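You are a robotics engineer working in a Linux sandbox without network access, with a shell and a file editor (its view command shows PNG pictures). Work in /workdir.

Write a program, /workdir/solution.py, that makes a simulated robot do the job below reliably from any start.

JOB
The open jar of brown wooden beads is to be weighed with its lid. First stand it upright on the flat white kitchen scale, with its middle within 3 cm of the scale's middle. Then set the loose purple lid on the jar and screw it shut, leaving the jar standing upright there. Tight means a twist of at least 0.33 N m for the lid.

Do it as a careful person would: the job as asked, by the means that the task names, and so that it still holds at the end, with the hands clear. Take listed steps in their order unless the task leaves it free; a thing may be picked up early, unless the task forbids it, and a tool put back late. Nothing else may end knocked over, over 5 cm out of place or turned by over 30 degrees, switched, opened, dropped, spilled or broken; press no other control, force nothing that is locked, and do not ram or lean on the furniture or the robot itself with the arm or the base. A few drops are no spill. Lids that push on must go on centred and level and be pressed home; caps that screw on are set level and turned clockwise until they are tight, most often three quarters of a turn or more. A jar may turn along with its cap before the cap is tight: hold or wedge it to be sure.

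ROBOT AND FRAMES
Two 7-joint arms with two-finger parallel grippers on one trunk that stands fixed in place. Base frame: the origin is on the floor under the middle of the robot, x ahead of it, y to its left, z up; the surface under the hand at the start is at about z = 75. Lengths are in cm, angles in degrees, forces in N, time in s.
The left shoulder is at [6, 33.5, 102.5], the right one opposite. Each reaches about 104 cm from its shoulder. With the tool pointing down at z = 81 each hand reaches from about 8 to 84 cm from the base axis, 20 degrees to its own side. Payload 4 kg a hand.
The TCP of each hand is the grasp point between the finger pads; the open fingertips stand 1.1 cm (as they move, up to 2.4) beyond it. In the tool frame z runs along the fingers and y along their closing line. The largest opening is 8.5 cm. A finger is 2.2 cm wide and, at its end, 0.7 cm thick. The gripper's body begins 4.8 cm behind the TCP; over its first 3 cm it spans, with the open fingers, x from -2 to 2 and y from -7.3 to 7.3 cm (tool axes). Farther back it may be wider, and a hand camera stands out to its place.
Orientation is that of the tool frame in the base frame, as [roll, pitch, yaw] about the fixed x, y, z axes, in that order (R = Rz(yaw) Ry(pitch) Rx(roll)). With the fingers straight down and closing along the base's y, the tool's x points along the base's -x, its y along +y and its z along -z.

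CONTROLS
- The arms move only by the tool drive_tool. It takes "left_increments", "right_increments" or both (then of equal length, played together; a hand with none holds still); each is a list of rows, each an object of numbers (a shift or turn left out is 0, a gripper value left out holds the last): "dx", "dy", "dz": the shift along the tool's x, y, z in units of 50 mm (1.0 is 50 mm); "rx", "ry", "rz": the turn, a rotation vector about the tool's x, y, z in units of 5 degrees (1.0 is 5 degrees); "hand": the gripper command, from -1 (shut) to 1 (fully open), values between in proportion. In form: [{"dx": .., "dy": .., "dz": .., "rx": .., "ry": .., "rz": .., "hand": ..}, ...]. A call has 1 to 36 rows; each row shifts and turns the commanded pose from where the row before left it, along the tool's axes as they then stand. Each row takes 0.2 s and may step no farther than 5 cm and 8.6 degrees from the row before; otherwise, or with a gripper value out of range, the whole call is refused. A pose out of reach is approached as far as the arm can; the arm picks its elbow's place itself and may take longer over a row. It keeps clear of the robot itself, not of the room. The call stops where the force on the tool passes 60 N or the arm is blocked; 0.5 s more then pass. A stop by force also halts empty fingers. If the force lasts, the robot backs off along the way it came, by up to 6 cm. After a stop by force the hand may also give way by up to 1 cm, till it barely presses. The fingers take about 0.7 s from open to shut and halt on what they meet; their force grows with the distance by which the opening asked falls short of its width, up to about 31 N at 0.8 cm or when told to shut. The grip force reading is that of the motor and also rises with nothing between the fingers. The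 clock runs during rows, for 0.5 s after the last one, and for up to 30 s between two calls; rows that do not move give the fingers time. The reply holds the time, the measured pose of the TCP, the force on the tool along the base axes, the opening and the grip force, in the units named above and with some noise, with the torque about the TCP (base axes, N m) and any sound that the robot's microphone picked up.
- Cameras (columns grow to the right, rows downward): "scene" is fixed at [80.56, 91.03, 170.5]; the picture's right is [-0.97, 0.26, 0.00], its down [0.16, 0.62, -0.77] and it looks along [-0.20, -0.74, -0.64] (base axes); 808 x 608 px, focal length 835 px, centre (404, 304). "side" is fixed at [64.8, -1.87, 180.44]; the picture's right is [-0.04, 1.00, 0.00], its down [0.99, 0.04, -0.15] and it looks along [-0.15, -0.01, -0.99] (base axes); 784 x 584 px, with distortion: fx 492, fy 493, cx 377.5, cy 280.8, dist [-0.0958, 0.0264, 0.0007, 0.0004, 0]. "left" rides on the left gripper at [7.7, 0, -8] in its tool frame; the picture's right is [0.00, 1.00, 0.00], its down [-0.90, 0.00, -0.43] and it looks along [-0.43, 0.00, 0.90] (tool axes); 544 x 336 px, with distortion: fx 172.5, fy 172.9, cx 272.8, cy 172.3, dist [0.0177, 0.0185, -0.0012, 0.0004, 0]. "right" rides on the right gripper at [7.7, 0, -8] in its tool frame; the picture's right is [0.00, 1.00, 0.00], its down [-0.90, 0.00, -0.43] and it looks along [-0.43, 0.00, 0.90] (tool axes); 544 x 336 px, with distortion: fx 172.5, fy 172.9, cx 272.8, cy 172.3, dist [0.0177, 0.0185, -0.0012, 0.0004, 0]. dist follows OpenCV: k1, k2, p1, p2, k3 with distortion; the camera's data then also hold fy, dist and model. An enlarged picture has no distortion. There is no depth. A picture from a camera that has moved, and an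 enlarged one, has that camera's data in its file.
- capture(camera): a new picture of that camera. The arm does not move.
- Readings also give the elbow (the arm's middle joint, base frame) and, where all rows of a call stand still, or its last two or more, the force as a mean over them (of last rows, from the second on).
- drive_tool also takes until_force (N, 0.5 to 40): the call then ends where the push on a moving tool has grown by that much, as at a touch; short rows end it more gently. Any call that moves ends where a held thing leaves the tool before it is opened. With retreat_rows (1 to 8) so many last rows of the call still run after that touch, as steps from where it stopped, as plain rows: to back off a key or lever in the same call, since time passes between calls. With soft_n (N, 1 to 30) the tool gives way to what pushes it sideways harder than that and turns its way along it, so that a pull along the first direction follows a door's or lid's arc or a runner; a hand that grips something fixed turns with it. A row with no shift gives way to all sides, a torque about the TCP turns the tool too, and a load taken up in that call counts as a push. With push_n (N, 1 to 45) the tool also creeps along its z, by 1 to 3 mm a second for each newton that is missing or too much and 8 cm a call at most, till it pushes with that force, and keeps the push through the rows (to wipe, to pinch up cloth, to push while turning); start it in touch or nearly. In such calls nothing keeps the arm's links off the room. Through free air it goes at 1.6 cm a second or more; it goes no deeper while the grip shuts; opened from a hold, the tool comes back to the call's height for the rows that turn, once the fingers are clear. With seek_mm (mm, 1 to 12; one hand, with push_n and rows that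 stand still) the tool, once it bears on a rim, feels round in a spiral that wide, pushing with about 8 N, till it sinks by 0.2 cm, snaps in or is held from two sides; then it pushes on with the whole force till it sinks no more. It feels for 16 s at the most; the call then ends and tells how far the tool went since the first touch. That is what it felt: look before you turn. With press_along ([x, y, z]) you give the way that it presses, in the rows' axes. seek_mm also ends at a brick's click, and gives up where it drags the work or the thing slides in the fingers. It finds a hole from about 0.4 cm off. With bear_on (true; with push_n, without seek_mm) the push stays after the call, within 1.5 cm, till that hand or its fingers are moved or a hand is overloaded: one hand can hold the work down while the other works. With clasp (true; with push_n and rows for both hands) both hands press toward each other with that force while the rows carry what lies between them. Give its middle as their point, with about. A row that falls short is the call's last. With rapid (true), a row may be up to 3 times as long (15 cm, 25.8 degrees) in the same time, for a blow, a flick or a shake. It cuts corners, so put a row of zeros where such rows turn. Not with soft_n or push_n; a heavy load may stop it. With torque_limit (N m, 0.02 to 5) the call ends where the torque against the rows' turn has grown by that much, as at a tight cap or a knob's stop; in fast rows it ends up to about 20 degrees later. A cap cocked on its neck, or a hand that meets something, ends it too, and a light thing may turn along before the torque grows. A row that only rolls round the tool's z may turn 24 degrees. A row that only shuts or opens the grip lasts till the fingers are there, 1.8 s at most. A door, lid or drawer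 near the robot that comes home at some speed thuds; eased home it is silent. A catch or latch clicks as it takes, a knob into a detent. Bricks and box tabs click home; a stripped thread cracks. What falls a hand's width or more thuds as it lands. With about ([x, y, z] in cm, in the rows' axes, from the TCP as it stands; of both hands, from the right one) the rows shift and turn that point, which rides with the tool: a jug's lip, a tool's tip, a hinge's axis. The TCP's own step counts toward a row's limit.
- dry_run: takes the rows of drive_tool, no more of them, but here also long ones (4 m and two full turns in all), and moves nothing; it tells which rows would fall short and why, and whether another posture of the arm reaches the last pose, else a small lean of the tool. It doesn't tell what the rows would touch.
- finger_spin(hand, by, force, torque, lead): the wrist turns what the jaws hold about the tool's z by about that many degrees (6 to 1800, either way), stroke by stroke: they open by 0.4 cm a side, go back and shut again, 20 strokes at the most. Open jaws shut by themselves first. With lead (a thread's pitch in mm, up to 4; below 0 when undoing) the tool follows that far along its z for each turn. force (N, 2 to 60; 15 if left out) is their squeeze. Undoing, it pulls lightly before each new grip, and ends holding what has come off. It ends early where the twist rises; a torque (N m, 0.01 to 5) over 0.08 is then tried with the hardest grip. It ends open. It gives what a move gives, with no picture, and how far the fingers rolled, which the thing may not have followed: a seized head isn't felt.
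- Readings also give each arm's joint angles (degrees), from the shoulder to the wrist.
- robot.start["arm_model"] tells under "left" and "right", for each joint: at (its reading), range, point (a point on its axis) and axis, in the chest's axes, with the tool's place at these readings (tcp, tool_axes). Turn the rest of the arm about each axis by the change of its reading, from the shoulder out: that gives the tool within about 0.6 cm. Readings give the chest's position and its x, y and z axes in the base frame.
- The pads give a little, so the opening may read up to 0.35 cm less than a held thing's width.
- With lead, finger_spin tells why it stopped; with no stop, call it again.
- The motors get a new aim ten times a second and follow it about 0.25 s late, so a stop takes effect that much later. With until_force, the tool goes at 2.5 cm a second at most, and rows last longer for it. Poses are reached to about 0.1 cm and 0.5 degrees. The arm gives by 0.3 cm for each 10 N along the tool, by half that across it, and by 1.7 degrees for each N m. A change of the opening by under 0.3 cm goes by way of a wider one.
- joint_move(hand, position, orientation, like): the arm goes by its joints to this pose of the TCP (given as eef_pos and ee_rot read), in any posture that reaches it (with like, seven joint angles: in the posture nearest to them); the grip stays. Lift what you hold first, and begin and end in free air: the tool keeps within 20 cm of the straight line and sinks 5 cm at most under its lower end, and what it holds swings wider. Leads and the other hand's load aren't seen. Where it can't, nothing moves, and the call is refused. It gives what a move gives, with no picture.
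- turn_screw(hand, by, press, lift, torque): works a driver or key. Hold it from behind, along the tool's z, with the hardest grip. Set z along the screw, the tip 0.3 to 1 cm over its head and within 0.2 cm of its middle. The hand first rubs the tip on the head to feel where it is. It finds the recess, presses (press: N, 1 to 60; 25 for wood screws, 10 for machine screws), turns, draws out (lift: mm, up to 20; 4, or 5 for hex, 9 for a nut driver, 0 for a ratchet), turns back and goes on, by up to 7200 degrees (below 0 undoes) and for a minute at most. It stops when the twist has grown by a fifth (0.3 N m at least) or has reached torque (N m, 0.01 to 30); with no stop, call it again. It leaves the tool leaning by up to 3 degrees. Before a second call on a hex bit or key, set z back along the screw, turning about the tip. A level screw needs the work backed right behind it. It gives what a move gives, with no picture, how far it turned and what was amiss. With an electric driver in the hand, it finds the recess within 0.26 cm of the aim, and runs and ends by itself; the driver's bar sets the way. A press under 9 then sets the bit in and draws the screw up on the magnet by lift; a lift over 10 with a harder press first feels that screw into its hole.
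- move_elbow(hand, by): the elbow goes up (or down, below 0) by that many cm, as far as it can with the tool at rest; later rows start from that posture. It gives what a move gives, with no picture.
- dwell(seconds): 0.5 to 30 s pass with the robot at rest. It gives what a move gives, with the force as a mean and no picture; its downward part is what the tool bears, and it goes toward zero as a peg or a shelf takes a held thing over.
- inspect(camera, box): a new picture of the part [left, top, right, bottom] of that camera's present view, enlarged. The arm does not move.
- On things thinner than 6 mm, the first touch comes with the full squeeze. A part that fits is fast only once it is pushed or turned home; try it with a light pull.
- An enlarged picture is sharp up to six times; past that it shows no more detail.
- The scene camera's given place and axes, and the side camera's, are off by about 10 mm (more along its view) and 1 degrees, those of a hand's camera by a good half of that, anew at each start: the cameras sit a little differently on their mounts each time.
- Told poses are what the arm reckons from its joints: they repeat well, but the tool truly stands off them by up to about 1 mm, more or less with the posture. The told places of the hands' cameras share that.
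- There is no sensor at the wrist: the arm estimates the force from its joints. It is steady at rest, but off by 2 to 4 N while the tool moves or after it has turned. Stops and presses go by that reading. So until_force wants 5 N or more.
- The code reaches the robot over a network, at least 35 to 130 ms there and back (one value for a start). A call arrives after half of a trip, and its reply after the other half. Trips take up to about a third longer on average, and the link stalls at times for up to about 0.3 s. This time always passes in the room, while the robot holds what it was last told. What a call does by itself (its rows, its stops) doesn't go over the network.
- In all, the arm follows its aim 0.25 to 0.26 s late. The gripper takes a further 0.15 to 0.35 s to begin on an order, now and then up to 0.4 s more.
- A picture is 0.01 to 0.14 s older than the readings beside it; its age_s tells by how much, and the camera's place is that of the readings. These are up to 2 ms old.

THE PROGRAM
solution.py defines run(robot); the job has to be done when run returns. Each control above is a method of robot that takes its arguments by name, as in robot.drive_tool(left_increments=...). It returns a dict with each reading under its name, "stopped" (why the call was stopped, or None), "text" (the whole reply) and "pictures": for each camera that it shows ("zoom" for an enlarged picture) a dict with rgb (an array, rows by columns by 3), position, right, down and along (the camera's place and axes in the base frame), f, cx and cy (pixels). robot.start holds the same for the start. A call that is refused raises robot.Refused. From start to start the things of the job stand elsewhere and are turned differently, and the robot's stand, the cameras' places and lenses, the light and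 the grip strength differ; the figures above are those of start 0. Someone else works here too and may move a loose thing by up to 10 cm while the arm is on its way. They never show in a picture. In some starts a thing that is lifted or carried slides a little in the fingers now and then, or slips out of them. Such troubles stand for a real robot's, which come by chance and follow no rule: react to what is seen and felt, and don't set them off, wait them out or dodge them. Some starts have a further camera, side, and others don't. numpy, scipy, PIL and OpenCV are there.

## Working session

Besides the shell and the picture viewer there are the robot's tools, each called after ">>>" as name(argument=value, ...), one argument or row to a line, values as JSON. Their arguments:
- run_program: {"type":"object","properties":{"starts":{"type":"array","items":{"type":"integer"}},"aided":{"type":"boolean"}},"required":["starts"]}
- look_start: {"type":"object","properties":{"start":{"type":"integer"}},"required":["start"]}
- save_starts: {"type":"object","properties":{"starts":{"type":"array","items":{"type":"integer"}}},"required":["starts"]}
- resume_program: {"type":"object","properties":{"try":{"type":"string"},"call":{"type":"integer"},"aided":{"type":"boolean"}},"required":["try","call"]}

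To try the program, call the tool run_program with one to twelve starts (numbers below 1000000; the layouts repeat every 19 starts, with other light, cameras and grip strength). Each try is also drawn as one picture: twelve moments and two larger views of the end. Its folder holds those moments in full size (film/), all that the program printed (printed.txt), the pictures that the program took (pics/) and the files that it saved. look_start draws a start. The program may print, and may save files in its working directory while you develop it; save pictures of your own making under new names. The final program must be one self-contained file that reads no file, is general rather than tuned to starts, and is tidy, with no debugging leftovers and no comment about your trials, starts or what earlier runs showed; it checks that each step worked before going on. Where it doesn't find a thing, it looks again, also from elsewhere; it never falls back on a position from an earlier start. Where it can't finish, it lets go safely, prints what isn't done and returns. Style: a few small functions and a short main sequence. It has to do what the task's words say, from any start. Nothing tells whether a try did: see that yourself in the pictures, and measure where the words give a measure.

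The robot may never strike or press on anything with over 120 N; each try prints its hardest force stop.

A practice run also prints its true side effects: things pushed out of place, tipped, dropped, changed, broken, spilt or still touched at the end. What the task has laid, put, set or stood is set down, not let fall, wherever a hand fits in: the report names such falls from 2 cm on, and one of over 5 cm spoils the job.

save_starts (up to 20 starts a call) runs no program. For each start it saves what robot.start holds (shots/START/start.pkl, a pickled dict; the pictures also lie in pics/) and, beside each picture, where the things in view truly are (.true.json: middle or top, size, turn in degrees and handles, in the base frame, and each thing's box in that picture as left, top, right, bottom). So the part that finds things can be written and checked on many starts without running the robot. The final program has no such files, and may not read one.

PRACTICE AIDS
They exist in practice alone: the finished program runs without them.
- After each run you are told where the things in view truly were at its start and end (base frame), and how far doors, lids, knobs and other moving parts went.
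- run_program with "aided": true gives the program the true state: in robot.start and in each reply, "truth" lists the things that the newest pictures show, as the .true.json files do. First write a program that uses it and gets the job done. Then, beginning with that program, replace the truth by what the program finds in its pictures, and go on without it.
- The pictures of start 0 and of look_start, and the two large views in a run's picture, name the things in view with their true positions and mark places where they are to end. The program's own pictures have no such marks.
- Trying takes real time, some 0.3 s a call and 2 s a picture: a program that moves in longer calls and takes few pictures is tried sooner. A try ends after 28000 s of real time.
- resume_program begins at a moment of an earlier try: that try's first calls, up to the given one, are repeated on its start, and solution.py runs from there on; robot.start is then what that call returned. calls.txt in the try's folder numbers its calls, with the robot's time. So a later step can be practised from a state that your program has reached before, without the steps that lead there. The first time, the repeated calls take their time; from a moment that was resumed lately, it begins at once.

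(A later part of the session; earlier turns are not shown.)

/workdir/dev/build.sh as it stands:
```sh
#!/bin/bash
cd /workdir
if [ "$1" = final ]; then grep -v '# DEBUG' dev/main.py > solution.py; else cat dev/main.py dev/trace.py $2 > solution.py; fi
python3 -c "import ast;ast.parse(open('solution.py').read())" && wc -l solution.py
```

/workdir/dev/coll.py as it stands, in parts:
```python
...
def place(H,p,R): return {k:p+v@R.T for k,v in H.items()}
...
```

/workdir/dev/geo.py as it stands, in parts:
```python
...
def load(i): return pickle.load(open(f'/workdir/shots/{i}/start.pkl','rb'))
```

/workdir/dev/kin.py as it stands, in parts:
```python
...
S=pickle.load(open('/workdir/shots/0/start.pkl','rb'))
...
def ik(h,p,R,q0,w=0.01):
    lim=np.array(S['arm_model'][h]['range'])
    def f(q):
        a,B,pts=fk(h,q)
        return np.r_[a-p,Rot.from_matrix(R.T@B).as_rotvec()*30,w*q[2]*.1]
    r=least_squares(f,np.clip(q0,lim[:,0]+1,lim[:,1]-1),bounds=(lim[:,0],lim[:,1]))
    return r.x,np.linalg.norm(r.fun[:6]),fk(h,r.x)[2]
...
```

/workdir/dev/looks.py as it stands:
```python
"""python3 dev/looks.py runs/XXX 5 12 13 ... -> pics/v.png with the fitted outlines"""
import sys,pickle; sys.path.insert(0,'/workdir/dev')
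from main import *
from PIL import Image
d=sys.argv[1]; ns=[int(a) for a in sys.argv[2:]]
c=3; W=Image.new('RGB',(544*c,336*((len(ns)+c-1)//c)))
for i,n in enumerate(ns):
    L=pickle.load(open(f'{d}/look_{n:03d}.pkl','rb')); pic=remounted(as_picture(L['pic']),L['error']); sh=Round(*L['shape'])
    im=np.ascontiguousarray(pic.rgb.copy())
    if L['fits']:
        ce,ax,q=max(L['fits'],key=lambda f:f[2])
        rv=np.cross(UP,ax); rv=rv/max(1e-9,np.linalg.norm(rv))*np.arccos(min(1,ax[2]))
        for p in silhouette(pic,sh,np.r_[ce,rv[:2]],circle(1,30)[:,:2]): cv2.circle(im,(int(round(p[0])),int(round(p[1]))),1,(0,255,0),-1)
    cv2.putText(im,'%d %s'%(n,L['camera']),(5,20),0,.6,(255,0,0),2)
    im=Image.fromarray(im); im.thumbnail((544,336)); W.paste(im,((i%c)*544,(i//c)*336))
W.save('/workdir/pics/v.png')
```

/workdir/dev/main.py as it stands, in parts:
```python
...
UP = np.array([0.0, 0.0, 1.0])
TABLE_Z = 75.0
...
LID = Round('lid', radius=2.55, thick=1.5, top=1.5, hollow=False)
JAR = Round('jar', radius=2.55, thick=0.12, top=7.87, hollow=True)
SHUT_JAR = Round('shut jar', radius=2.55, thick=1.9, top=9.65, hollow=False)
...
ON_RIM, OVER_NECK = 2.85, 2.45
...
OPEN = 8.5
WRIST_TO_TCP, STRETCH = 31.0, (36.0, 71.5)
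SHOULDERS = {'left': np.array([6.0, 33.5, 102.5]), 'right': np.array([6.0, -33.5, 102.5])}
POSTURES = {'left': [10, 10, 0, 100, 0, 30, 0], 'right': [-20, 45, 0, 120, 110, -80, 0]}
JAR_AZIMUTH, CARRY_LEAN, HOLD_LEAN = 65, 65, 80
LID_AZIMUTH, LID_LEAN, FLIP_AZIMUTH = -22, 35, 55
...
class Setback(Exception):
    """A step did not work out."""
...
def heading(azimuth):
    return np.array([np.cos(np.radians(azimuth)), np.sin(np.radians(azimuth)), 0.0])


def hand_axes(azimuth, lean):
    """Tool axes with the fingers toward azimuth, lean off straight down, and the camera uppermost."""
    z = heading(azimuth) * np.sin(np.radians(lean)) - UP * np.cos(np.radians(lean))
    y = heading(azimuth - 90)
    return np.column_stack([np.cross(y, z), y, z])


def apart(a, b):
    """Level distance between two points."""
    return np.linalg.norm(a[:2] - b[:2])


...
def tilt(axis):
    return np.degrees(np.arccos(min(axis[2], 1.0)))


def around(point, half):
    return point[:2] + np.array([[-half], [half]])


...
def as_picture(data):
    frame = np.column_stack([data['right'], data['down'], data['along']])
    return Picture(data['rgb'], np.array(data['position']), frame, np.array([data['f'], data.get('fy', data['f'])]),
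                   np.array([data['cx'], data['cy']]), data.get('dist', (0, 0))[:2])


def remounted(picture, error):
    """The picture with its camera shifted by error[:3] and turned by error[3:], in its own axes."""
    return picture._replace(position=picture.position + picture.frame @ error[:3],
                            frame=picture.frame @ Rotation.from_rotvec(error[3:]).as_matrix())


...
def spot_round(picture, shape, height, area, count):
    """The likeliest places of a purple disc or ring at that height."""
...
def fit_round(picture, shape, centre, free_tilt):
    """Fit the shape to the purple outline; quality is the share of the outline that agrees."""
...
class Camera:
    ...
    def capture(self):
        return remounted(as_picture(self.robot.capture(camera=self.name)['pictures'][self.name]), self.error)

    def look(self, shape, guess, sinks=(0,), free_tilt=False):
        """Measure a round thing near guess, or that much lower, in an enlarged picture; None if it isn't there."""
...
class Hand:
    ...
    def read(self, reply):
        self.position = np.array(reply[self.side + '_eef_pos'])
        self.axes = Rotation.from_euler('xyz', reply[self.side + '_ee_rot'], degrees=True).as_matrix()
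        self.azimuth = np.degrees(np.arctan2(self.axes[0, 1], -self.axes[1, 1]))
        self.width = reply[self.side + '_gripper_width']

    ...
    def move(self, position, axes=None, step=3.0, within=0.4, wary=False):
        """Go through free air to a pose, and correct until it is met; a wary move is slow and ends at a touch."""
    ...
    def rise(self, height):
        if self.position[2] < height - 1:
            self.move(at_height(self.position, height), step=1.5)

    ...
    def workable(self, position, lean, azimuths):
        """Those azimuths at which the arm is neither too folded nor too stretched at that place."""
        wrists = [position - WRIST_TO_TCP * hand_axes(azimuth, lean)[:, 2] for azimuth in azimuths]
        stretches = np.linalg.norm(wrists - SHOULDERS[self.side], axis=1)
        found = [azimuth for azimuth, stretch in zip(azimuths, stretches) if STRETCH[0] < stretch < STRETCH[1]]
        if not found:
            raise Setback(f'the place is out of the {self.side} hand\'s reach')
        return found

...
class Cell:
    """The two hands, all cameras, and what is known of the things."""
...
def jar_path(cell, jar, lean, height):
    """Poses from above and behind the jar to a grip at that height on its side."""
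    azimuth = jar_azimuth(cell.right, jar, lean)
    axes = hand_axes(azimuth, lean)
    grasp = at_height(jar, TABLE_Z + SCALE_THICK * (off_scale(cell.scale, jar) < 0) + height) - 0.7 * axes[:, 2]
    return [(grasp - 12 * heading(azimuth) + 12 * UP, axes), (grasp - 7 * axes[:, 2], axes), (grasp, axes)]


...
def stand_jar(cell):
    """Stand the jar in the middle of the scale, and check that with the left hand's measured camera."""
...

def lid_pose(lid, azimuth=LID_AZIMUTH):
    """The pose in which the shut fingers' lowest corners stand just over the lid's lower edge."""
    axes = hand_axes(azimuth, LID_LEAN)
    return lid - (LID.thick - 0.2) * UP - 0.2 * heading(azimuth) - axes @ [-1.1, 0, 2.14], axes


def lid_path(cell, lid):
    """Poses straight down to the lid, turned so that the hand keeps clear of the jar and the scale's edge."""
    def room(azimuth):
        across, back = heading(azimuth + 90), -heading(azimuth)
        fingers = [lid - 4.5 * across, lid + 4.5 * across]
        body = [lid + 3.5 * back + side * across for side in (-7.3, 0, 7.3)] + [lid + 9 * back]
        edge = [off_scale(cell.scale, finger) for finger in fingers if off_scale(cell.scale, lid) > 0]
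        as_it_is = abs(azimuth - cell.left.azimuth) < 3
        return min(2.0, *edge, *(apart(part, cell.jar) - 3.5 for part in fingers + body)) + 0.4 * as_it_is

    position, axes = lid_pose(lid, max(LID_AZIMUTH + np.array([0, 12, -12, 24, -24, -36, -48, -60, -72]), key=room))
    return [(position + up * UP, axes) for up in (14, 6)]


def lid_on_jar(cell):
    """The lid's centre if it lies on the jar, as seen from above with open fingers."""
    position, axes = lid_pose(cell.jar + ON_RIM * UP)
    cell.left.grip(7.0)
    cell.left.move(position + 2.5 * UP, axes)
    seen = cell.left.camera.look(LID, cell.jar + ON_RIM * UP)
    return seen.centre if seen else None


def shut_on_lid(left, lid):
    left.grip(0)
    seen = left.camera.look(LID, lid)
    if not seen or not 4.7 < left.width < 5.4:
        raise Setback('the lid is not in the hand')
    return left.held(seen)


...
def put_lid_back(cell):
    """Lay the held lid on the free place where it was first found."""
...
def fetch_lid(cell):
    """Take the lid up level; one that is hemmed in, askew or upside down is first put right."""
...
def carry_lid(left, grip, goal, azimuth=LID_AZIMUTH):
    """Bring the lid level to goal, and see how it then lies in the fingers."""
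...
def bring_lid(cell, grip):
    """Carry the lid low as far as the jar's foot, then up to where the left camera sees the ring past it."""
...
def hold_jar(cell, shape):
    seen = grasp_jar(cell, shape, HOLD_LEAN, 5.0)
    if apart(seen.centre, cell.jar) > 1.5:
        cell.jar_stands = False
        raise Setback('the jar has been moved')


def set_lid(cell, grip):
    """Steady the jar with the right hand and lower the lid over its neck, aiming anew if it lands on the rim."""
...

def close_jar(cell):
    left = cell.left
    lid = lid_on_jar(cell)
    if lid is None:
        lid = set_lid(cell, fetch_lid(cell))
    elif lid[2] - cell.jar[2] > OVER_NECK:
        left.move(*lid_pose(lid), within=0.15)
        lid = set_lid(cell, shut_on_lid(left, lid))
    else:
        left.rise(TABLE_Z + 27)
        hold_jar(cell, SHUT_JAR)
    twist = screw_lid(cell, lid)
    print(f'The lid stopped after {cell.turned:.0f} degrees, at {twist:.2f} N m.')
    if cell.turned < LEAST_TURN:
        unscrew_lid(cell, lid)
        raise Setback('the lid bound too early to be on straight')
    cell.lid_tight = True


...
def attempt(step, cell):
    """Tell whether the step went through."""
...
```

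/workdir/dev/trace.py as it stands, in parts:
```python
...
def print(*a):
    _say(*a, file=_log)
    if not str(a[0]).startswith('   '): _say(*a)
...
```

```bash
cd /workdir; for d in 014_start10 017_start15 019_start9; do echo == $d; grep -B9 -m1 'did not get to its place: stopped' runs/$d/trace.txt | cut -c1-260; done; echo; grep -A60 'INJECT' runs/023_start54/trace.txt | tail -34 | cut -c1-200
```

```text
== 014_start10
      t90 l [52.66 10.19 76.95] az -21.8 lean 34.9 w 7.05 0.3 F [-0.2, -0.9, -0.2] q [42, 44, 19, 127, 17, -26, -28] stopped in row 15 (left hand): the force on the tool changed by as much as was asked; the commanded pose now lies on the row's line, as far alo
   # touch [ 0.05 -0.07 -0.44]
      t91 l [52.67 10.21 77.54] az -21.9 lean 34.9 w 7.05 0.0 F [-0.1, -0.2, -1.4] q [42, 43, 19, 127, 17, -24, -28]  
      t92 l [52.64 10.23 77.53] az -21.8 lean 34.9 w 5.08 23.6 F [0.1, -0.1, -1.3] q [42, 43, 19, 127, 17, -25, -28]  
    look37 left lid guess [53.1  10.06 76.3 ] -> [53.14 10.11 76.33] q1.00 tilt 0.0 TRUE [53.  10.  76.5] tilt 0
      t96 l [52.59 10.25 90.08] az -21.8 lean 34.9 w 5.08 24.5 F [-0.6, 0.1, -2.2] q [35, 23, 9, 123, 22, 0, -28]  
    look38 left lid guess [53.09 10.13 88.88] -> [53.09 10.15 88.82] q1.00 tilt 0.0 TRUE [53.  10.1 89. ] tilt 0
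   # grip [-0.31 -0.09  1.32]
      t99 l [65.24 16.94 90.11] az -22.1 lean 34.9 w 0.0 19.2 F [-1.3, 0.9, -1.8] q [0, 33, -18, 104, 26, 10, -14] stopped in row 14 (left hand): the held thing left the tool; the commanded pose is now the measured one heard: thud stopped in row 14 (left hand)
Setback: the left hand did not get to its place: stopped in row 14 (left hand): the held thing left the tool; the commanded pose is now the measured one.
== 017_start15
      t148 l [57.54  0.19 77.55] az -22.4 lean 35.2 w 5.08 25.5 F [0.2, 0.4, 0.2] q [48, 47, 16, 109, 12, -10, -30]  
    look52 left lid guess [58.    0.   76.21] -> [58.    0.   76.23] q1.00 tilt 0.0 TRUE [58.   0.  76.5] tilt 0
      t149 l [57.56  0.19 79.01] az -22.4 lean 35.2 w 5.08 25.5 F [-0.1, -1.5, -1.8] q [47, 45, 16, 109, 12, -8, -30]  
    look53 left lid guess [58.02  0.   77.69] -> [58.02 -0.03 77.65] q1.00 tilt 0.0 TRUE [58.   0.  77.9] tilt 0
   # grip [-0.36  0.03  1.41]
      t151 l [64.9   4.17 79.11] az -22.3 lean 35.1 w 5.08 26.0 F [0.6, -1.1, -0.7] q [31, 47, 6, 100, 19, -3, -25]  
    look54 left lid guess [65.36  3.95 77.75] -> [65.34  3.99 77.76] q0.99 tilt 0.0 TRUE [65.3  4.  78. ] tilt 0
   # grip [-0.38 -0.    1.38]
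      t155 l [64.87  4.06 90.08] az -22.3 lean 35.1 w 0.0 20.0 F [0.2, 0.3, -1.2] q [26, 36, -2, 96, 19, 13, -22] stopped in row 11 (left hand): the held thing left the tool; the commanded pose is now the measured one heard: thud stopped in row 11 (left hand):
Setback: the left hand did not get to its place: stopped in row 11 (left hand): the held thing left the tool; the commanded pose is now the measured one.
== 019_start9
      t101 l [52.51  4.98 76.93] az -22.0 lean 35.3 w 7.04 0.3 F [-1.2, 0.7, 1.4] q [55, 47, 27, 123, 23, -22, -43] stopped in row 15 (left hand): the force on the tool changed by as much as was asked; the commanded pose now lies on the row's line, as far alon
   # touch [ 0.03 -0.1  -0.47]
      t102 l [52.49  5.01 77.5 ] az -22.0 lean 35.3 w 7.04 0.0 F [-0.2, 0.8, 0.1] q [55, 46, 27, 123, 23, -22, -43]  
      t104 l [52.5   5.   77.52] az -22.0 lean 35.3 w 5.09 43.4 F [-0.5, 1.1, -0.8] q [55, 46, 27, 123, 23, -21, -43]  
    look39 left lid guess [52.97  4.88 76.32] -> [52.95  4.8  76.31] q0.91 tilt 0.0 TRUE [53.   4.9 76.5] tilt 0
      t105 l [52.58  5.01 80.51] az -22.0 lean 35.3 w 5.09 43.4 F [0.5, -0.2, -0.3] q [54, 40, 26, 122, 25, -16, -43]  
    look40 left lid guess [53.03  4.81 79.3 ] -> [53.02  4.85 79.25] q0.91 tilt 0.0 TRUE [53.1  5.  79.5] tilt 0
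   # grip [-0.34 -0.01  1.29]
      t108 l [64.24  8.77 80.56] az -21.9 lean 35.3 w 0.0 32.3 F [0.3, 1.9, 0.7] q [28, 44, 7, 106, 39, -6, -42] stopped in row 12 (left hand): the held thing left the tool; the commanded pose is now the measured one stopped in row 12 (left hand): the held thi
Setback: the left hand did not get to its place: stopped in row 12 (left hand): the held thing left the tool; the commanded pose is now the measured one.

The lid is not where it was; looking again.
    look48 left lid guess [72.   30.25 77.4 ] -> [72.6  31.31 76.02] q0.54 tilt 0.0 TRUE [79.6 19.2 78.3] tilt 180
    look49 left lid guess [81.25 19.75 77.4 ] -> [80.33 19.42 77.86] q1.00 tilt 0.0 TRUE [79.6 19.2 78.3] tilt 180
      t137 l [78.18 19.37 92.64] az -88.3 lean 35.1 w 6.99 0.0 F [-1.3, -0.2, -0.5] q [-4, 78, -69, 3, 33, 98, 83]  
      t138 l [78.17 19.4  92.67] az -88.7 lean 35.1 w 6.99 0.0 F [-1.2, -0.6, -1.0] q [-3, 79, -69, 1, 33, 99, 84]  
      t138 l [78.17 19.41 92.67] az -88.7 lean 35.2 w 6.99 0.1 F [-1.3, -0.2, -0.7] q [-3, 79, -69, 1, 33, 99, 84]  
      t139 l [78.3  19.49 92.68] az -89.1 lean 35.4 w 6.99 0.2 F [-2.1, -0.6, -0.7] q [-3, 79, -69, 1, 33, 99, 85]  
Setback: the left hand did not get to its place: out of reach.
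      t140 l [78.29 19.47 92.68] az -89.1 lean 35.3 w 6.99 0.0 F [-2.4, -0.6, -0.8] q [-3, 79, -69, 1, 33, 99, 85]  
      t141 l [78.07 19.47 94.83] az -89.0 lean 35.1 w 6.99 0.1 F [-1.7, -0.3, -1.2] q [-3, 77, -69, 1, 33, 100, 84]  
      t142 l [77.93 19.41 95.27] az -89.0 lean 35.0 w 6.99 0.0 F [-1.2, 0.1, -1.2] q [-3, 76, -69, 1, 33, 100, 84]  
      t143 l [77.9  19.39 95.45] az -88.9 lean 35.1 w 6.99 0.0 F [-0.7, 1.3, -0.6] q [-3, 76, -69, 1, 33, 100, 84]  
      t143 l [77.9  19.44 95.65] az -88.6 lean 35.4 w 6.99 0.1 F [-1.0, 0.7, -0.6] q [-4, 76, -69, 1, 33, 100, 84]  
      t144 l [77.92 19.47 95.65] az -88.5 lean 35.4 w 6.99 0.1 F [-1.5, 1.1, -1.1] q [-4, 76, -69, 1, 33, 100, 84]  
      t147 l [77.89 16.36 90.89] az -22.0 lean 35.1 w 6.99 0.0 F [-0.1, 0.5, 1.9] q [-7, 49, -34, 76, 38, 29, -15]  
    look50 left lid guess [78.35 16.24 87.34] -> [79.75 19.36 78.12] q1.00 tilt 0.0 TRUE [79.6 19.2 78.3] tilt 180
      t149 l [77.91 16.44 94.01] az -22.1 lean 35.0 w 6.99 0.1 F [0.3, -0.1, -0.5] q [-8, 48, -36, 74, 36, 33, -13]  
      t151 l [52.7  10.22 91.46] az -22.1 lean 35.2 w 6.99 0.0 F [0.5, 0.0, -0.2] q [30, 21, 3, 122, 43, 3, -48]  
    look51 left lid guess [53.15 10.08 76.33] ->  TRUE [79.6 19.2 78.3] tilt 180
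The lid is not where it was; looking again.
    look52 left lid guess [72.   30.25 77.4 ] -> [72.55 31.31 76.06] q0.56 tilt 0.0 TRUE [79.6 19.2 78.3] tilt 180
    look53 left lid guess [81.25 19.75 77.4 ] -> [80.28 19.44 77.88] q0.99 tilt 0.0 TRUE [79.6 19.2 78.3] tilt 180
      t156 l [78.19 19.3  92.67] az -88.7 lean 35.2 w 6.99 0.0 F [-2.0, 1.8, -0.2] q [-3, 79, -74, 2, 38, 99, 84]  
      t156 l [78.2  19.33 92.7 ] az -88.6 lean 35.2 w 6.99 0.0 F [-2.2, 1.5, -0.2] q [-3, 79, -74, 2, 38, 99, 84]  
      t157 l [78.23 19.38 92.75] az -89.1 lean 35.3 w 6.99 0.1 F [-2.3, -0.3, -0.1] q [-3, 79, -74, 1, 38, 99, 85]  
      t158 l [78.24 19.41 92.71] az -89.0 lean 35.3 w 6.99 0.0 F [-2.5, -0.3, -0.2] q [-3, 79, -74, 1, 38, 99, 85]  
Setback: the left hand did not get to its place: out of reach.
      t159 l [78.24 19.41 92.72] az -89.0 lean 35.3 w 6.99 0.0 F [-2.9, -0.4, -0.5] q [-3, 79, -74, 1, 38, 99, 85]  
      t160 l [78.02 19.43 94.8 ] az -89.0 lean 35.0 w 6.99 0.1 F [-1.4, -0.5, -0.6] q [-4, 77, -73, 2, 37, 100, 84]  
      t161 l [77.91 19.43 95.24] az -88.9 lean 35.5 w 6.99 0.1 F [-1.1, 0.0, -1.1] q [-4, 77, -74, 2, 37, 100, 84]  
      t162 l [77.93 19.36 95.47] az -88.8 lean 35.5 w 6.99 0.1 F [-0.9, 0.2, -0.7] q [-3, 76, -74, 1, 37, 100, 84]  
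      t162 l [77.91 19.38 95.62] az -88.8 lean 35.5 w 6.99 0.1 F [-0.6, 0.1, 0.1] q [-3, 76, -74, 1, 37, 100, 84]  
      t163 l [77.91 19.37 95.65] az -88.8 lean 35.5 w 6.99 0.0 F [-0.4, -0.2, 0.3] q [-3, 76, -74, 1, 37, 100, 84]  
      t166 l [77.83 16.51 90.85] az -21.7 lean 34.9 w 6.99 0.0 F [-1.3, 0.7, 0.3] q [-10, 51, -39, 76, 45, 31, -20]  
```

```bash
cd /workdir; cat dev/kin.py | head -70; ls runs/023_start54 | head -20 | tr '\n' ' '; head -5 runs/023_start54/calls.txt; ls shots | tr '\n' ' '
```

```text
import sys; sys.path.insert(0,'/workdir/dev')
from base import *
from scipy.optimize import least_squares
S=pickle.load(open('/workdir/shots/0/start.pkl','rb'))
def fk(h,q,S=S):
    m=S['arm_model'][h]; R=np.eye(3); t=np.array(S['chest position']); pts=[]
    for a,p,ax,qq in zip(m['at'],m['point'],m['axis'],q):
        p=np.array(p); pts.append(R@p+t)
        Q=Rot.from_rotvec(np.array(ax)*np.radians(qq-a)).as_matrix()
        t=t+R@(p-Q@p); R=R@Q
    return R@m['tcp']+t, R@np.array(m['tool_axes']).T, np.array(pts)
def ik(h,p,R,q0,w=0.01):
    lim=np.array(S['arm_model'][h]['range'])
    def f(q):
        a,B,pts=fk(h,q)
        return np.r_[a-p,Rot.from_matrix(R.T@B).as_rotvec()*30,w*q[2]*.1]
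    r=least_squares(f,np.clip(q0,lim[:,0]+1,lim[:,1]-1),bounds=(lim[:,0],lim[:,1]))
    return r.x,np.linalg.norm(r.fun[:6]),fk(h,r.x)[2]
if __name__=='__main__':
    np.set_printoptions(precision=0,suppress=True,linewidth=150)
    print(fk('right',[2.4, 37.0, -2.3, 108.8, -114.1, 72.9, 150.0])[0])
    for xy in [(33,-10),(36,-5),(43,-5),(41,-28),(50,-34),(55,-38),(60,-21),(63,-4),(63,10),(73,6),(83,6),(83,16)]:
        for az in (50,65,80,95):
          for back,z in ((0,80),(9,88)):
            R=hand_axes(az,80); p=np.array([*xy,z])-(.8+back)*R[:,2]
            q,e,pts=ik('right',p,R,[10,40,0,100,60,-70,-30])
            print(xy,az,back,q,'%.1f'%e,'w%.0f'%np.linalg.norm(pts[5]-pts[1]),end=' | ' if not back else '\n')
    for xy in [(48,0),(58,10),(63,10),(73,6),(81,6),(82,16)]:
        for az in (-20,-45,-70):
            R=hand_axes(az,35); p=np.array([*xy,87 if xy[0]>60 else 77])
            q,e,pts=ik('left',p,R,[0,30,0,90,0,30,-30])
            print('L',xy,az,q,'%.1f'%e,'w%.0f'%np.linalg.norm(pts[5]-pts[1]))
calls.txt film film.png look_001.pkl look_002.pkl look_003.pkl look_004.pkl look_005.pkl look_006.pkl look_007.pkl look_008.pkl look_009.pkl look_010.pkl look_011.pkl look_012.pkl look_013.pkl look_014.pkl look_015.pkl look_016.pkl look_017.pkl 1 0.1 s capture
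2 0.2 s inspect
3 0.3 s capture
4 0.4 s inspect
5 0.5 s inspect
0 1 10 11 12 13 14 15 16 17 18 19 2 20 21 22 23 24 25 26 27 28 29 3 30 31 32 33 34 35 36 37 38 4 5 6 7 8 9 
```

```bash
cd /workdir; cat > dev/t_reach.py <<'EOF'
import sys; sys.path.insert(0,'/workdir/dev')
from kin import *
np.set_printoptions(precision=0,suppress=True,linewidth=150)
print(np.array(S['arm_model']['left']['range']).T)
for xy in [(38,5),(38,10),(41,17),(48,20),(41,-7),(48,-10),(44,12),(48,10)]:
    for az in (-22,2,26,50,-46,-70):
        R=hand_axes(az,35); p=np.array([*xy,77.3])
        q,e,pts=ik('left',p,R,[30,30,10,120,20,0,-30])
        print('L',xy,az,q,'%.1f'%e,'w%.0f'%np.linalg.norm(pts[5]-pts[1]))
EOF
python3 dev/t_reach.py
```

```text
[[-175. -126. -175.    2. -175. -117. -175.]
 [ 175.  126.  175.  145.  175.  117.  175.]]
L (38, 5) -22 [ 54.  41.   0. 141. -30. -37.  -2.] 0.0 w26
L (38, 5) 2 [ 63.  42.   0. 131. -75. -33.  12.] 0.0 w32
L (38, 5) 26 [  66.   44.    0.  117.   65.   39. -151.] 0.0 w39
L (38, 5) 50 [  64.   49.    0.  103.   42.   52. -147.] 0.0 w46
L (38, 5) -46 [ 37.  42.  -0. 144.   8. -41.   1.] 0.0 w25
L (38, 5) -70 [ 23.  41.  -0. 138.  48. -34.  -1.] 0.0 w28
L (38, 10) -22 [   1.   88.  -85.  145.  -59. -105.   59.] 0.7 w24
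L (38, 10) 2 [ 59.  41.   0. 139. -60. -35.  -1.] 0.0 w28
L (38, 10) 26 [  62.   43.    0.  126.   76.   36. -160.] 0.0 w35
L (38, 10) 50 [  60.   46.    0.  112.   47.   47. -151.] 0.0 w42
L (38, 10) -46 [-19.  87. -85. 145. -54. -80.  95.] 1.0 w24
L (38, 10) -70 [ 13.  41.  -0. 141.  54. -36.   3.] 0.0 w27
L (41, 17) -22 [-19.  86. -86. 145. -57. -93.  75.] 2.1 w24
L (41, 17) 2 [ 24.  46. -27. 145. -53. -54.   9.] 0.0 w24
L (41, 17) 26 [ 51.  42.   0. 134. -84. -34.   8.] 0.0 w30
L (41, 17) 50 [  51.   44.    0.  120.   59.   41. -155.] 0.0 w38
L (41, 17) -46 [-38.  87. -84. 145. -55. -69. 112.] 0.5 w24
L (41, 17) -70 [ -2.  41.  -0. 137.  74. -34.  -4.] 0.0 w29
L (48, 20) -22 [ 14.  41.   0. 141.   8. -38.   1.] 0.0 w26
L (48, 20) 2 [ 29.  41.   0. 139. -31. -35.   0.] 0.0 w28
L (48, 20) 26 [ 38.  42.   0. 129. -78. -32.  16.] 0.0 w33
L (48, 20) 50 [  41.   45.    0.  115.   63.   40. -148.] 0.0 w41
L (48, 20) -46 [  0.  41.  -0. 135.  49. -33.  -4.] 0.0 w30
L (48, 20) -70 [ -6.  43.  -0. 123.  96. -34. -24.] 0.0 w36
L (41, -7) -22 [ 61.  44.   0. 120. -61. -24.  26.] 0.0 w38
L (41, -7) 2 [  67.   47.    0.  108.   73.   34. -135.] 0.0 w44
L (41, -7) 26 [  68.   52.    0.   92.   48.   50. -131.] 0.0 w51
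L (41, -7) 50 [  66.   59.    0.   75.   34.   67. -135.] 0.0 w59
L (41, -7) -46 [ 50.  43.   0. 125.  -6. -23.   2.] 0.0 w35
L (41, -7) -70 [ 39.  44.  -0. 121.  49. -23. -20.] 0.0 w37
L (48, -10) -22 [ 55.  47.   0. 107. -75. -19.  46.] 0.0 w44
L (48, -10) 2 [  61.   51.    0.   96.   66.   34. -119.] 0.0 w50
L (48, -10) 26 [  63.   57.    0.   79.   46.   53. -120.] 0.0 w57
L (48, -10) 50 [  61.   65.    0.   58.   34.   74. -126.] 0.0 w64
L (48, -10) -46 [ 45.  46.   0. 111.   2. -12.  -1.] 0.0 w42
L (48, -10) -70 [ 36.  47.  -0. 107.  77. -19. -47.] 0.0 w45
L (44, 12) -22 [ 33.  41.   0. 142. -10. -39.  -1.] 0.0 w26
L (44, 12) 2 [ 47.  41.   0. 135. -52. -33.   4.] 0.0 w30
L (44, 12) 26 [  52.   43.    0.  123.   82.   35. -156.] 0.0 w36
L (44, 12) 50 [  52.   47.    0.  109.   51.   46. -146.] 0.0 w44
L (44, 12) -46 [ 18.  41.  -0. 140.  27. -36.   1.] 0.0 w27
L (44, 12) -70 [  8.  42.  -0. 131.  73. -32. -13.] 0.0 w32
L (48, 10) -22 [ 32.  42.   0. 134. -12. -31.   2.] 0.0 w30
L (48, 10) 2 [ 44.  42.   0. 128. -59. -29.  15.] 0.0 w34
L (48, 10) 26 [  50.   45.    0.  115.   76.   35. -145.] 0.0 w40
L (48, 10) 50 [  50.   49.    0.  100.   49.   49. -139.] 0.0 w48
L (48, 10) -46 [ 19.  42.   0. 132.  32. -30.  -6.] 0.0 w31
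L (48, 10) -70 [ 10.  43.  -0. 123.  81. -30. -25.] 0.0 w36
```

```bash
cd /workdir; cat > dev/t_cock.py <<'EOF'
import sys,pickle; sys.path.insert(0,'/workdir/dev')
from main import *
np.set_printoptions(precision=2,suppress=True,linewidth=150)
for d,n in (('50',45),('54',44),('55',42),('56',50),('56',51),('50',50),('50',46),('55',43)):
    L=pickle.load(open(f'runs/023_start{d}/look_{n:03d}.pkl','rb')); pic=remounted(as_picture(L['pic']),L['error'])
    g=L['guess'].copy(); g[2]=87.2
    c=spot_round(pic,LID,g[2],around(g,8),1)
    for c in c:
        for ft in (False,True):
            s=fit_round(pic,LID,c,ft); print(d,n,L['camera'],ft,s.centre,s.axis,'tilt %.0f q %.2f'%(tilt(s.axis),s.quality))
EOF
python3 dev/t_cock.py; python3 dev/looks.py runs/023_start50 45 46 50;  cp pics/v.png pics/v1.png; python3 dev/looks.py runs/023_start55 42 43 47; cp pics/v.png pics/v2.png; python3 dev/looks.py runs/023_start56 50 51 52; python3 -c "
from PIL import Image
W=Image.new('RGB',(1632,1008))
for i,f in enumerate(['v1','v2','v']): W.paste(Image.open(f'pics/{f}.png'),(0,336*i))
W.save('pics/v3.png')"
```

```text
50 45 left False [74.24 10.99 86.97] [-0.  0.  1.] tilt 0 q 0.67
50 45 left True [73.92 11.09 87.1 ] [-0.34  0.1   0.94] tilt 21 q 0.88
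54 44 left False [78.38 16.72 87.27] [-0. -0.  1.] tilt 0 q 0.66
54 44 left True [78.11 16.45 87.29] [-0.32 -0.33  0.89] tilt 27 q 0.80
55 42 left False [78.34 16.12 86.76] [-0. -0.  1.] tilt 0 q 0.79
55 42 left True [78.04 16.16 86.85] [-0.36  0.03  0.93] tilt 21 q 1.00
56 50 left False [82.88 10.56 87.12] [-0.  0.  1.] tilt 0 q 0.61
56 50 left True [82.85 10.62 87.17] [-0.08  0.11  0.99] tilt 8 q 0.72
56 51 left False [82.72  9.46 86.77] [ 0. -0.  1.] tilt 0 q 0.49
56 51 left True [82.8  10.06 86.84] [-0.01  0.55  0.84] tilt 33 q 0.44
50 50 left False [74.23 10.97 87.84] [-0.  0.  1.] tilt 0 q 0.52
50 50 left True [74.25 11.   87.52] [-0.02  0.04  1.  ] tilt 3 q 0.53
50 46 right False [76.34 15.99 83.34] [0. 0. 1.] tilt 0 q 0.26
50 46 right True [74.8  11.42 86.88] [0.36 0.19 0.92] tilt 24 q 0.97
55 43 right False [78.51 16.44 86.54] [ 0. -0.  1.] tilt 0 q 0.42
55 43 right True [78.54 15.89 86.76] [ 0.21 -0.36  0.91] tilt 24 q 0.90
```

View /workdir/pics/v3.png

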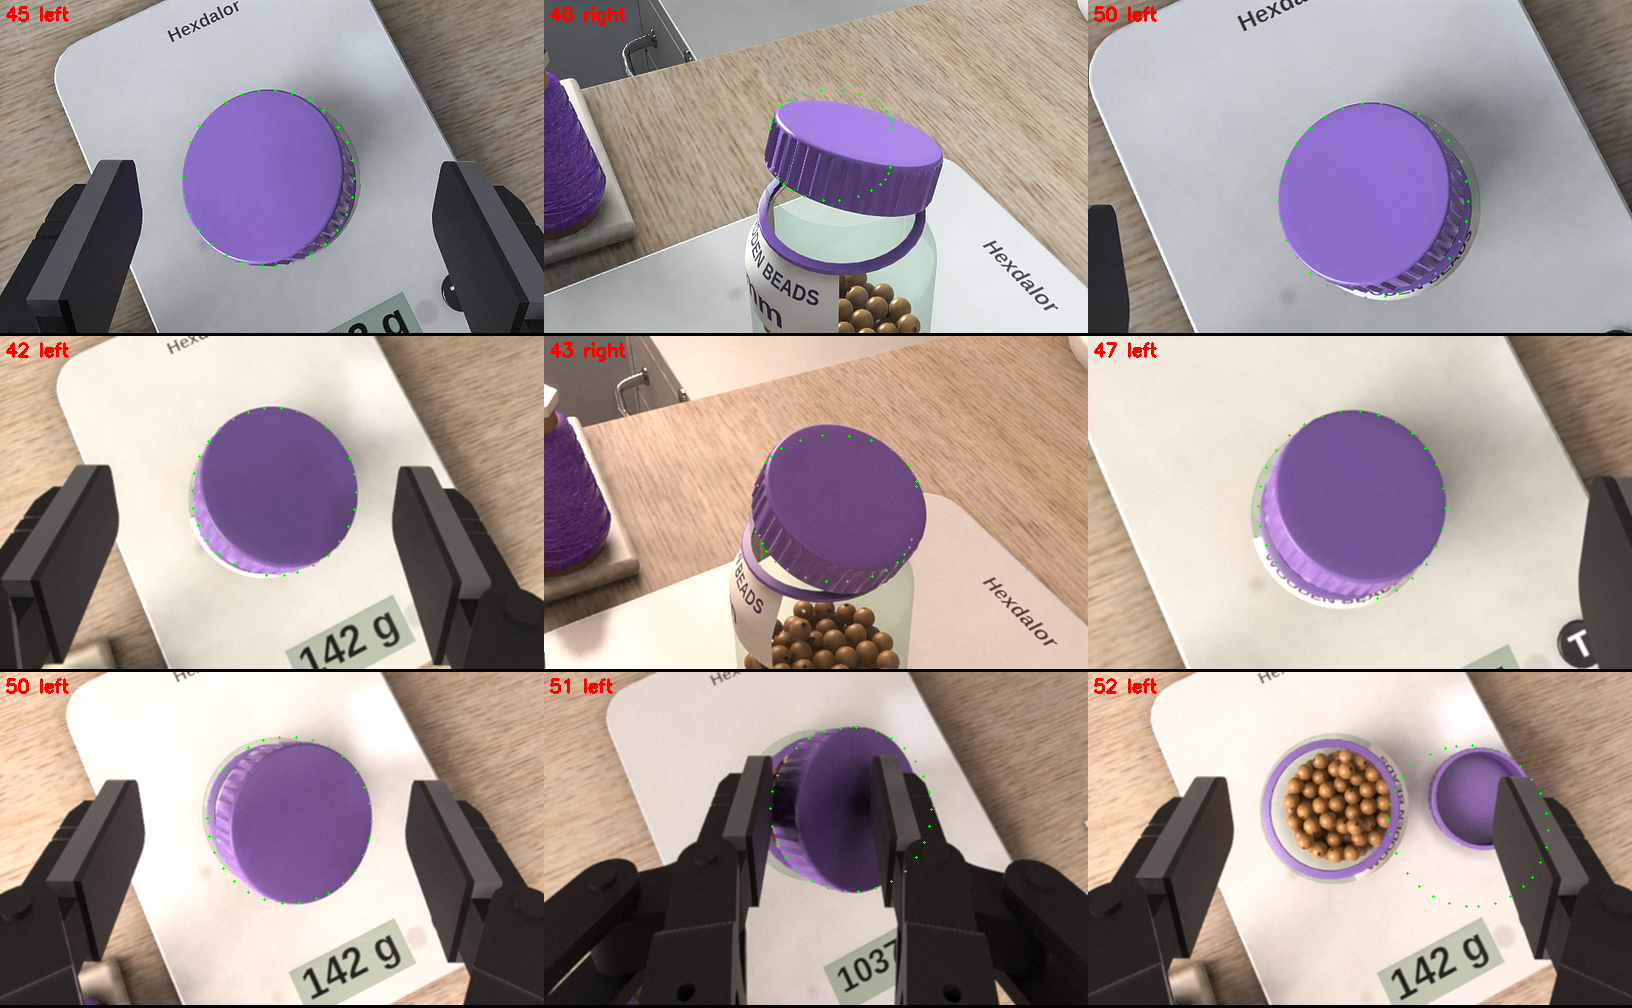

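```bash
cd /workdir; python3 - <<'EOF'
s=open('dev/main.py').read()
def rep(a,b):
    global s
    assert s.count(a)==1,(s.count(a),a)
    s=s.replace(a,b)
rep("WRIST_TO_TCP, STRETCH = 31.0, (36.0, 71.5)\n","WRIST_TO_TCP = 31.0\nSTRETCHES = {'left': (27.0, 71.5), 'right': (36.0, 71.5)}\n")
rep("""        found = [azimuth for azimuth, stretch in zip(azimuths, stretches) if STRETCH[0] < stretch < STRETCH[1]]
""","""        least, most = STRETCHES[self.side]
        found = [azimuth for azimuth, stretch in zip(azimuths, stretches) if least < stretch < most]
""")
rep("""    position, axes = lid_pose(lid, max(LID_AZIMUTH + np.array([0, 12, -12, 24, -24, -36, -48, -60, -72]), key=room))
""","""    turns = np.array([0, 12, -12, 24, -24, 36, -36, 48, -48, -60, -72])
    position, axes = lid_pose(lid, max(cell.left.workable(lid + 7 * UP, LID_LEAN, LID_AZIMUTH + turns), key=room))
""")
rep('''def lid_pose(lid, azimuth=LID_AZIMUTH):
    """The pose in which the shut fingers' lowest corners stand just over the lid's lower edge."""
    axes = hand_axes(azimuth, LID_LEAN)
    return lid - (LID.thick - 0.2) * UP - 0.2 * heading(azimuth) - axes @ [-1.1, 0, 2.14], axes
''','''def lid_pose(lid, azimuth=LID_AZIMUTH, axis=UP):
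    """The pose in which the fingers close square to the lid, their lowest corners just over its lower edge."""
    axes = hand_axes(azimuth, LID_LEAN)
    axes = Rotation.from_rotvec(np.cross(axis, axes[:, 1]) * (axis @ axes[:, 1])).as_matrix() @ axes
    return lid - (LID.thick - 0.2) * axis - 0.2 * heading(azimuth) - axes @ [-1.1, 0, 2.14], axes
''')
a=s.index('def lid_on_jar(cell):'); b=s.index('def shut_on_lid(')
s=s[:a]+s[b:]
rep('''def close_jar(cell):
    left = cell.left
    lid = lid_on_jar(cell)
    if lid is None:
        lid = set_lid(cell, fetch_lid(cell))
    elif lid[2] - cell.jar[2] > OVER_NECK:
        left.move(*lid_pose(lid), within=0.15)
        lid = set_lid(cell, shut_on_lid(left, lid))
    else:
        left.rise(TABLE_Z + 27)
        hold_jar(cell, SHUT_JAR)
''','''def take_lid_off(cell):
    """Grip a lid that hangs on the rim in its own tilt, as seen from beside, and lay it back on the table."""
    left, right = cell.left, cell.right
    left.rise(TABLE_Z + 23)
    right.move(*jar_path(cell, cell.jar, HOLD_LEAN, 5.0)[0])
    seen = right.camera.look(LID, cell.jar + ON_RIM * UP, free_tilt=True)
    if not seen:
        cell.jar_stands = False
        raise Setback('the jar has been moved')
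    print('The lid hangs on the rim; taking it back to the table.')
    position, axes = lid_pose(seen.centre, axis=seen.axis)
    left.move(position + 4 * seen.axis, axes)
    left.move(position, within=0.15, wary=True)
    left.grip(0)
    left.move(position + 3 * seen.axis, step=0.5)
    left.move(position + 4 * UP, hand_axes(LID_AZIMUTH, LID_LEAN))
    if left.width < 4.0:
        raise Setback('the lid is not in the hand')
    put_lid_back(cell)


def seated_lid(cell):
    """The lid's centre if it sits over the neck already; else None, once the jar is seen open in its place."""
    left, on_rim = cell.left, cell.jar + ON_RIM * UP
    left.grip(7.0)
    left.move(*lid_pose(on_rim + 3 * UP))
    ring = left.camera.look(JAR, cell.jar)
    if ring and np.linalg.norm(ring.centre - cell.jar) < 1.0:
        return None
    lid = left.camera.look(LID, on_rim)
    if lid and lid.quality > 0.85 and apart(lid.centre, on_rim) < 0.3 and lid.centre[2] - cell.jar[2] < OVER_NECK:
        return lid.centre
    take_lid_off(cell)
    return None


def close_jar(cell):
    lid = seated_lid(cell)
    if lid is None:
        lid = set_lid(cell, fetch_lid(cell))
    else:
        cell.left.rise(TABLE_Z + 27)
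        hold_jar(cell, SHUT_JAR)
''')
open('dev/main.py','w').write(s)
EOF
python3 - <<'EOF'
import sys; sys.path.insert(0,'/workdir/dev')
from main import *
for az in range(0,360,45):
    a=heading(az)*np.sin(np.radians(25))+UP*np.cos(np.radians(25))
    p,R=lid_pose(np.zeros(3),axis=a); print(az,np.round(R[:,1]@a,3),np.round(p,2))
EOF
cat > dev/inj_rim.py <<'EOF'

# practice only: let the lid go over the rim again and again
def run(robot):
    rng = np.random.default_rng(int(robot.start['pictures']['left']['rgb'].sum()))
    cell = Cell(robot)
    left = cell.left
    def once(cell):
        if not cell.jar_stands:
            stand_jar(cell)
        if seated_lid(cell) is not None:
            print('SEATED')
            take_lid_off(cell)
        grip = bring_lid(cell, fetch_lid(cell))
        if rng.uniform() < 0.6:
            hold_jar(cell, JAR)
        off = heading(rng.uniform(0, 360)) * rng.uniform(0.1, 1.6)
        up = rng.uniform(0.3, 1.3)
        aim = cell.jar + off + ON_RIM * UP
        grip = carry_lid(left, grip, aim + 1.3 * UP)
        grip = carry_lid(left, grip, aim + up * UP)
        left.grip(5.8)
        left.grip(7.0)
        true = [t for t in robot.capture(camera='left')['truth'] if t['name'] == 'lid']
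        print('INJECT', off[:2], '%.1f' % up, true and (np.array(true[0]['centre']) - cell.jar, true[0]['tilt']))
    for _ in range(6):
        attempt(once, cell)
        attempt(clear_hands, cell)
    attempt(seated_lid, cell)
EOF
dev/build.sh debug dev/inj_rim.py
```

```text
0 -0.003 [-0.93  0.5   1.18]
45 -0.041 [-0.6   0.56  1.06]
90 -0.042 [-0.15  0.42  1.05]
135 -0.003 [0.05 0.15 1.18]
180 0.003 [-0.06 -0.14  1.18]
225 0.041 [-0.39 -0.21  1.06]
270 0.042 [-0.81  0.01  1.06]
315 0.003 [-1.01  0.28  1.18]
911 solution.py
```

```bash
cd /workdir; python3 - <<'EOF'
s=open('dev/main.py').read()
a="""    axes = hand_axes(azimuth, LID_LEAN)
    axes = Rotation.from_rotvec(np.cross(axis, axes[:, 1]) * (axis @ axes[:, 1])).as_matrix() @ axes
"""
b="""    roll = np.arctan2(axis @ heading(azimuth - 90), axis[2])
    axes = Rotation.from_rotvec(roll * heading(azimuth)).as_matrix() @ hand_axes(azimuth, LID_LEAN)
"""
assert a in s
open('dev/main.py','w').write(s.replace(a,b))
EOF
python3 - <<'EOF'
import sys; sys.path.insert(0,'/workdir/dev')
from main import *
for az in range(0,360,90):
    a=heading(az)*np.sin(np.radians(25))+UP*np.cos(np.radians(25))
    p,R=lid_pose(np.zeros(3),axis=a); print(az,np.round(R[:,1]@a,3),np.round(p,2))
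EOF
dev/build.sh debug dev/inj_rim.py
```

```text
0 0.0 [-0.88  0.58  1.17]
90 0.0 [-0.13  0.52  1.01]
180 0.0 [-0.09 -0.18  1.17]
270 -0.0 [-0.84 -0.13  1.01]
911 solution.py
```

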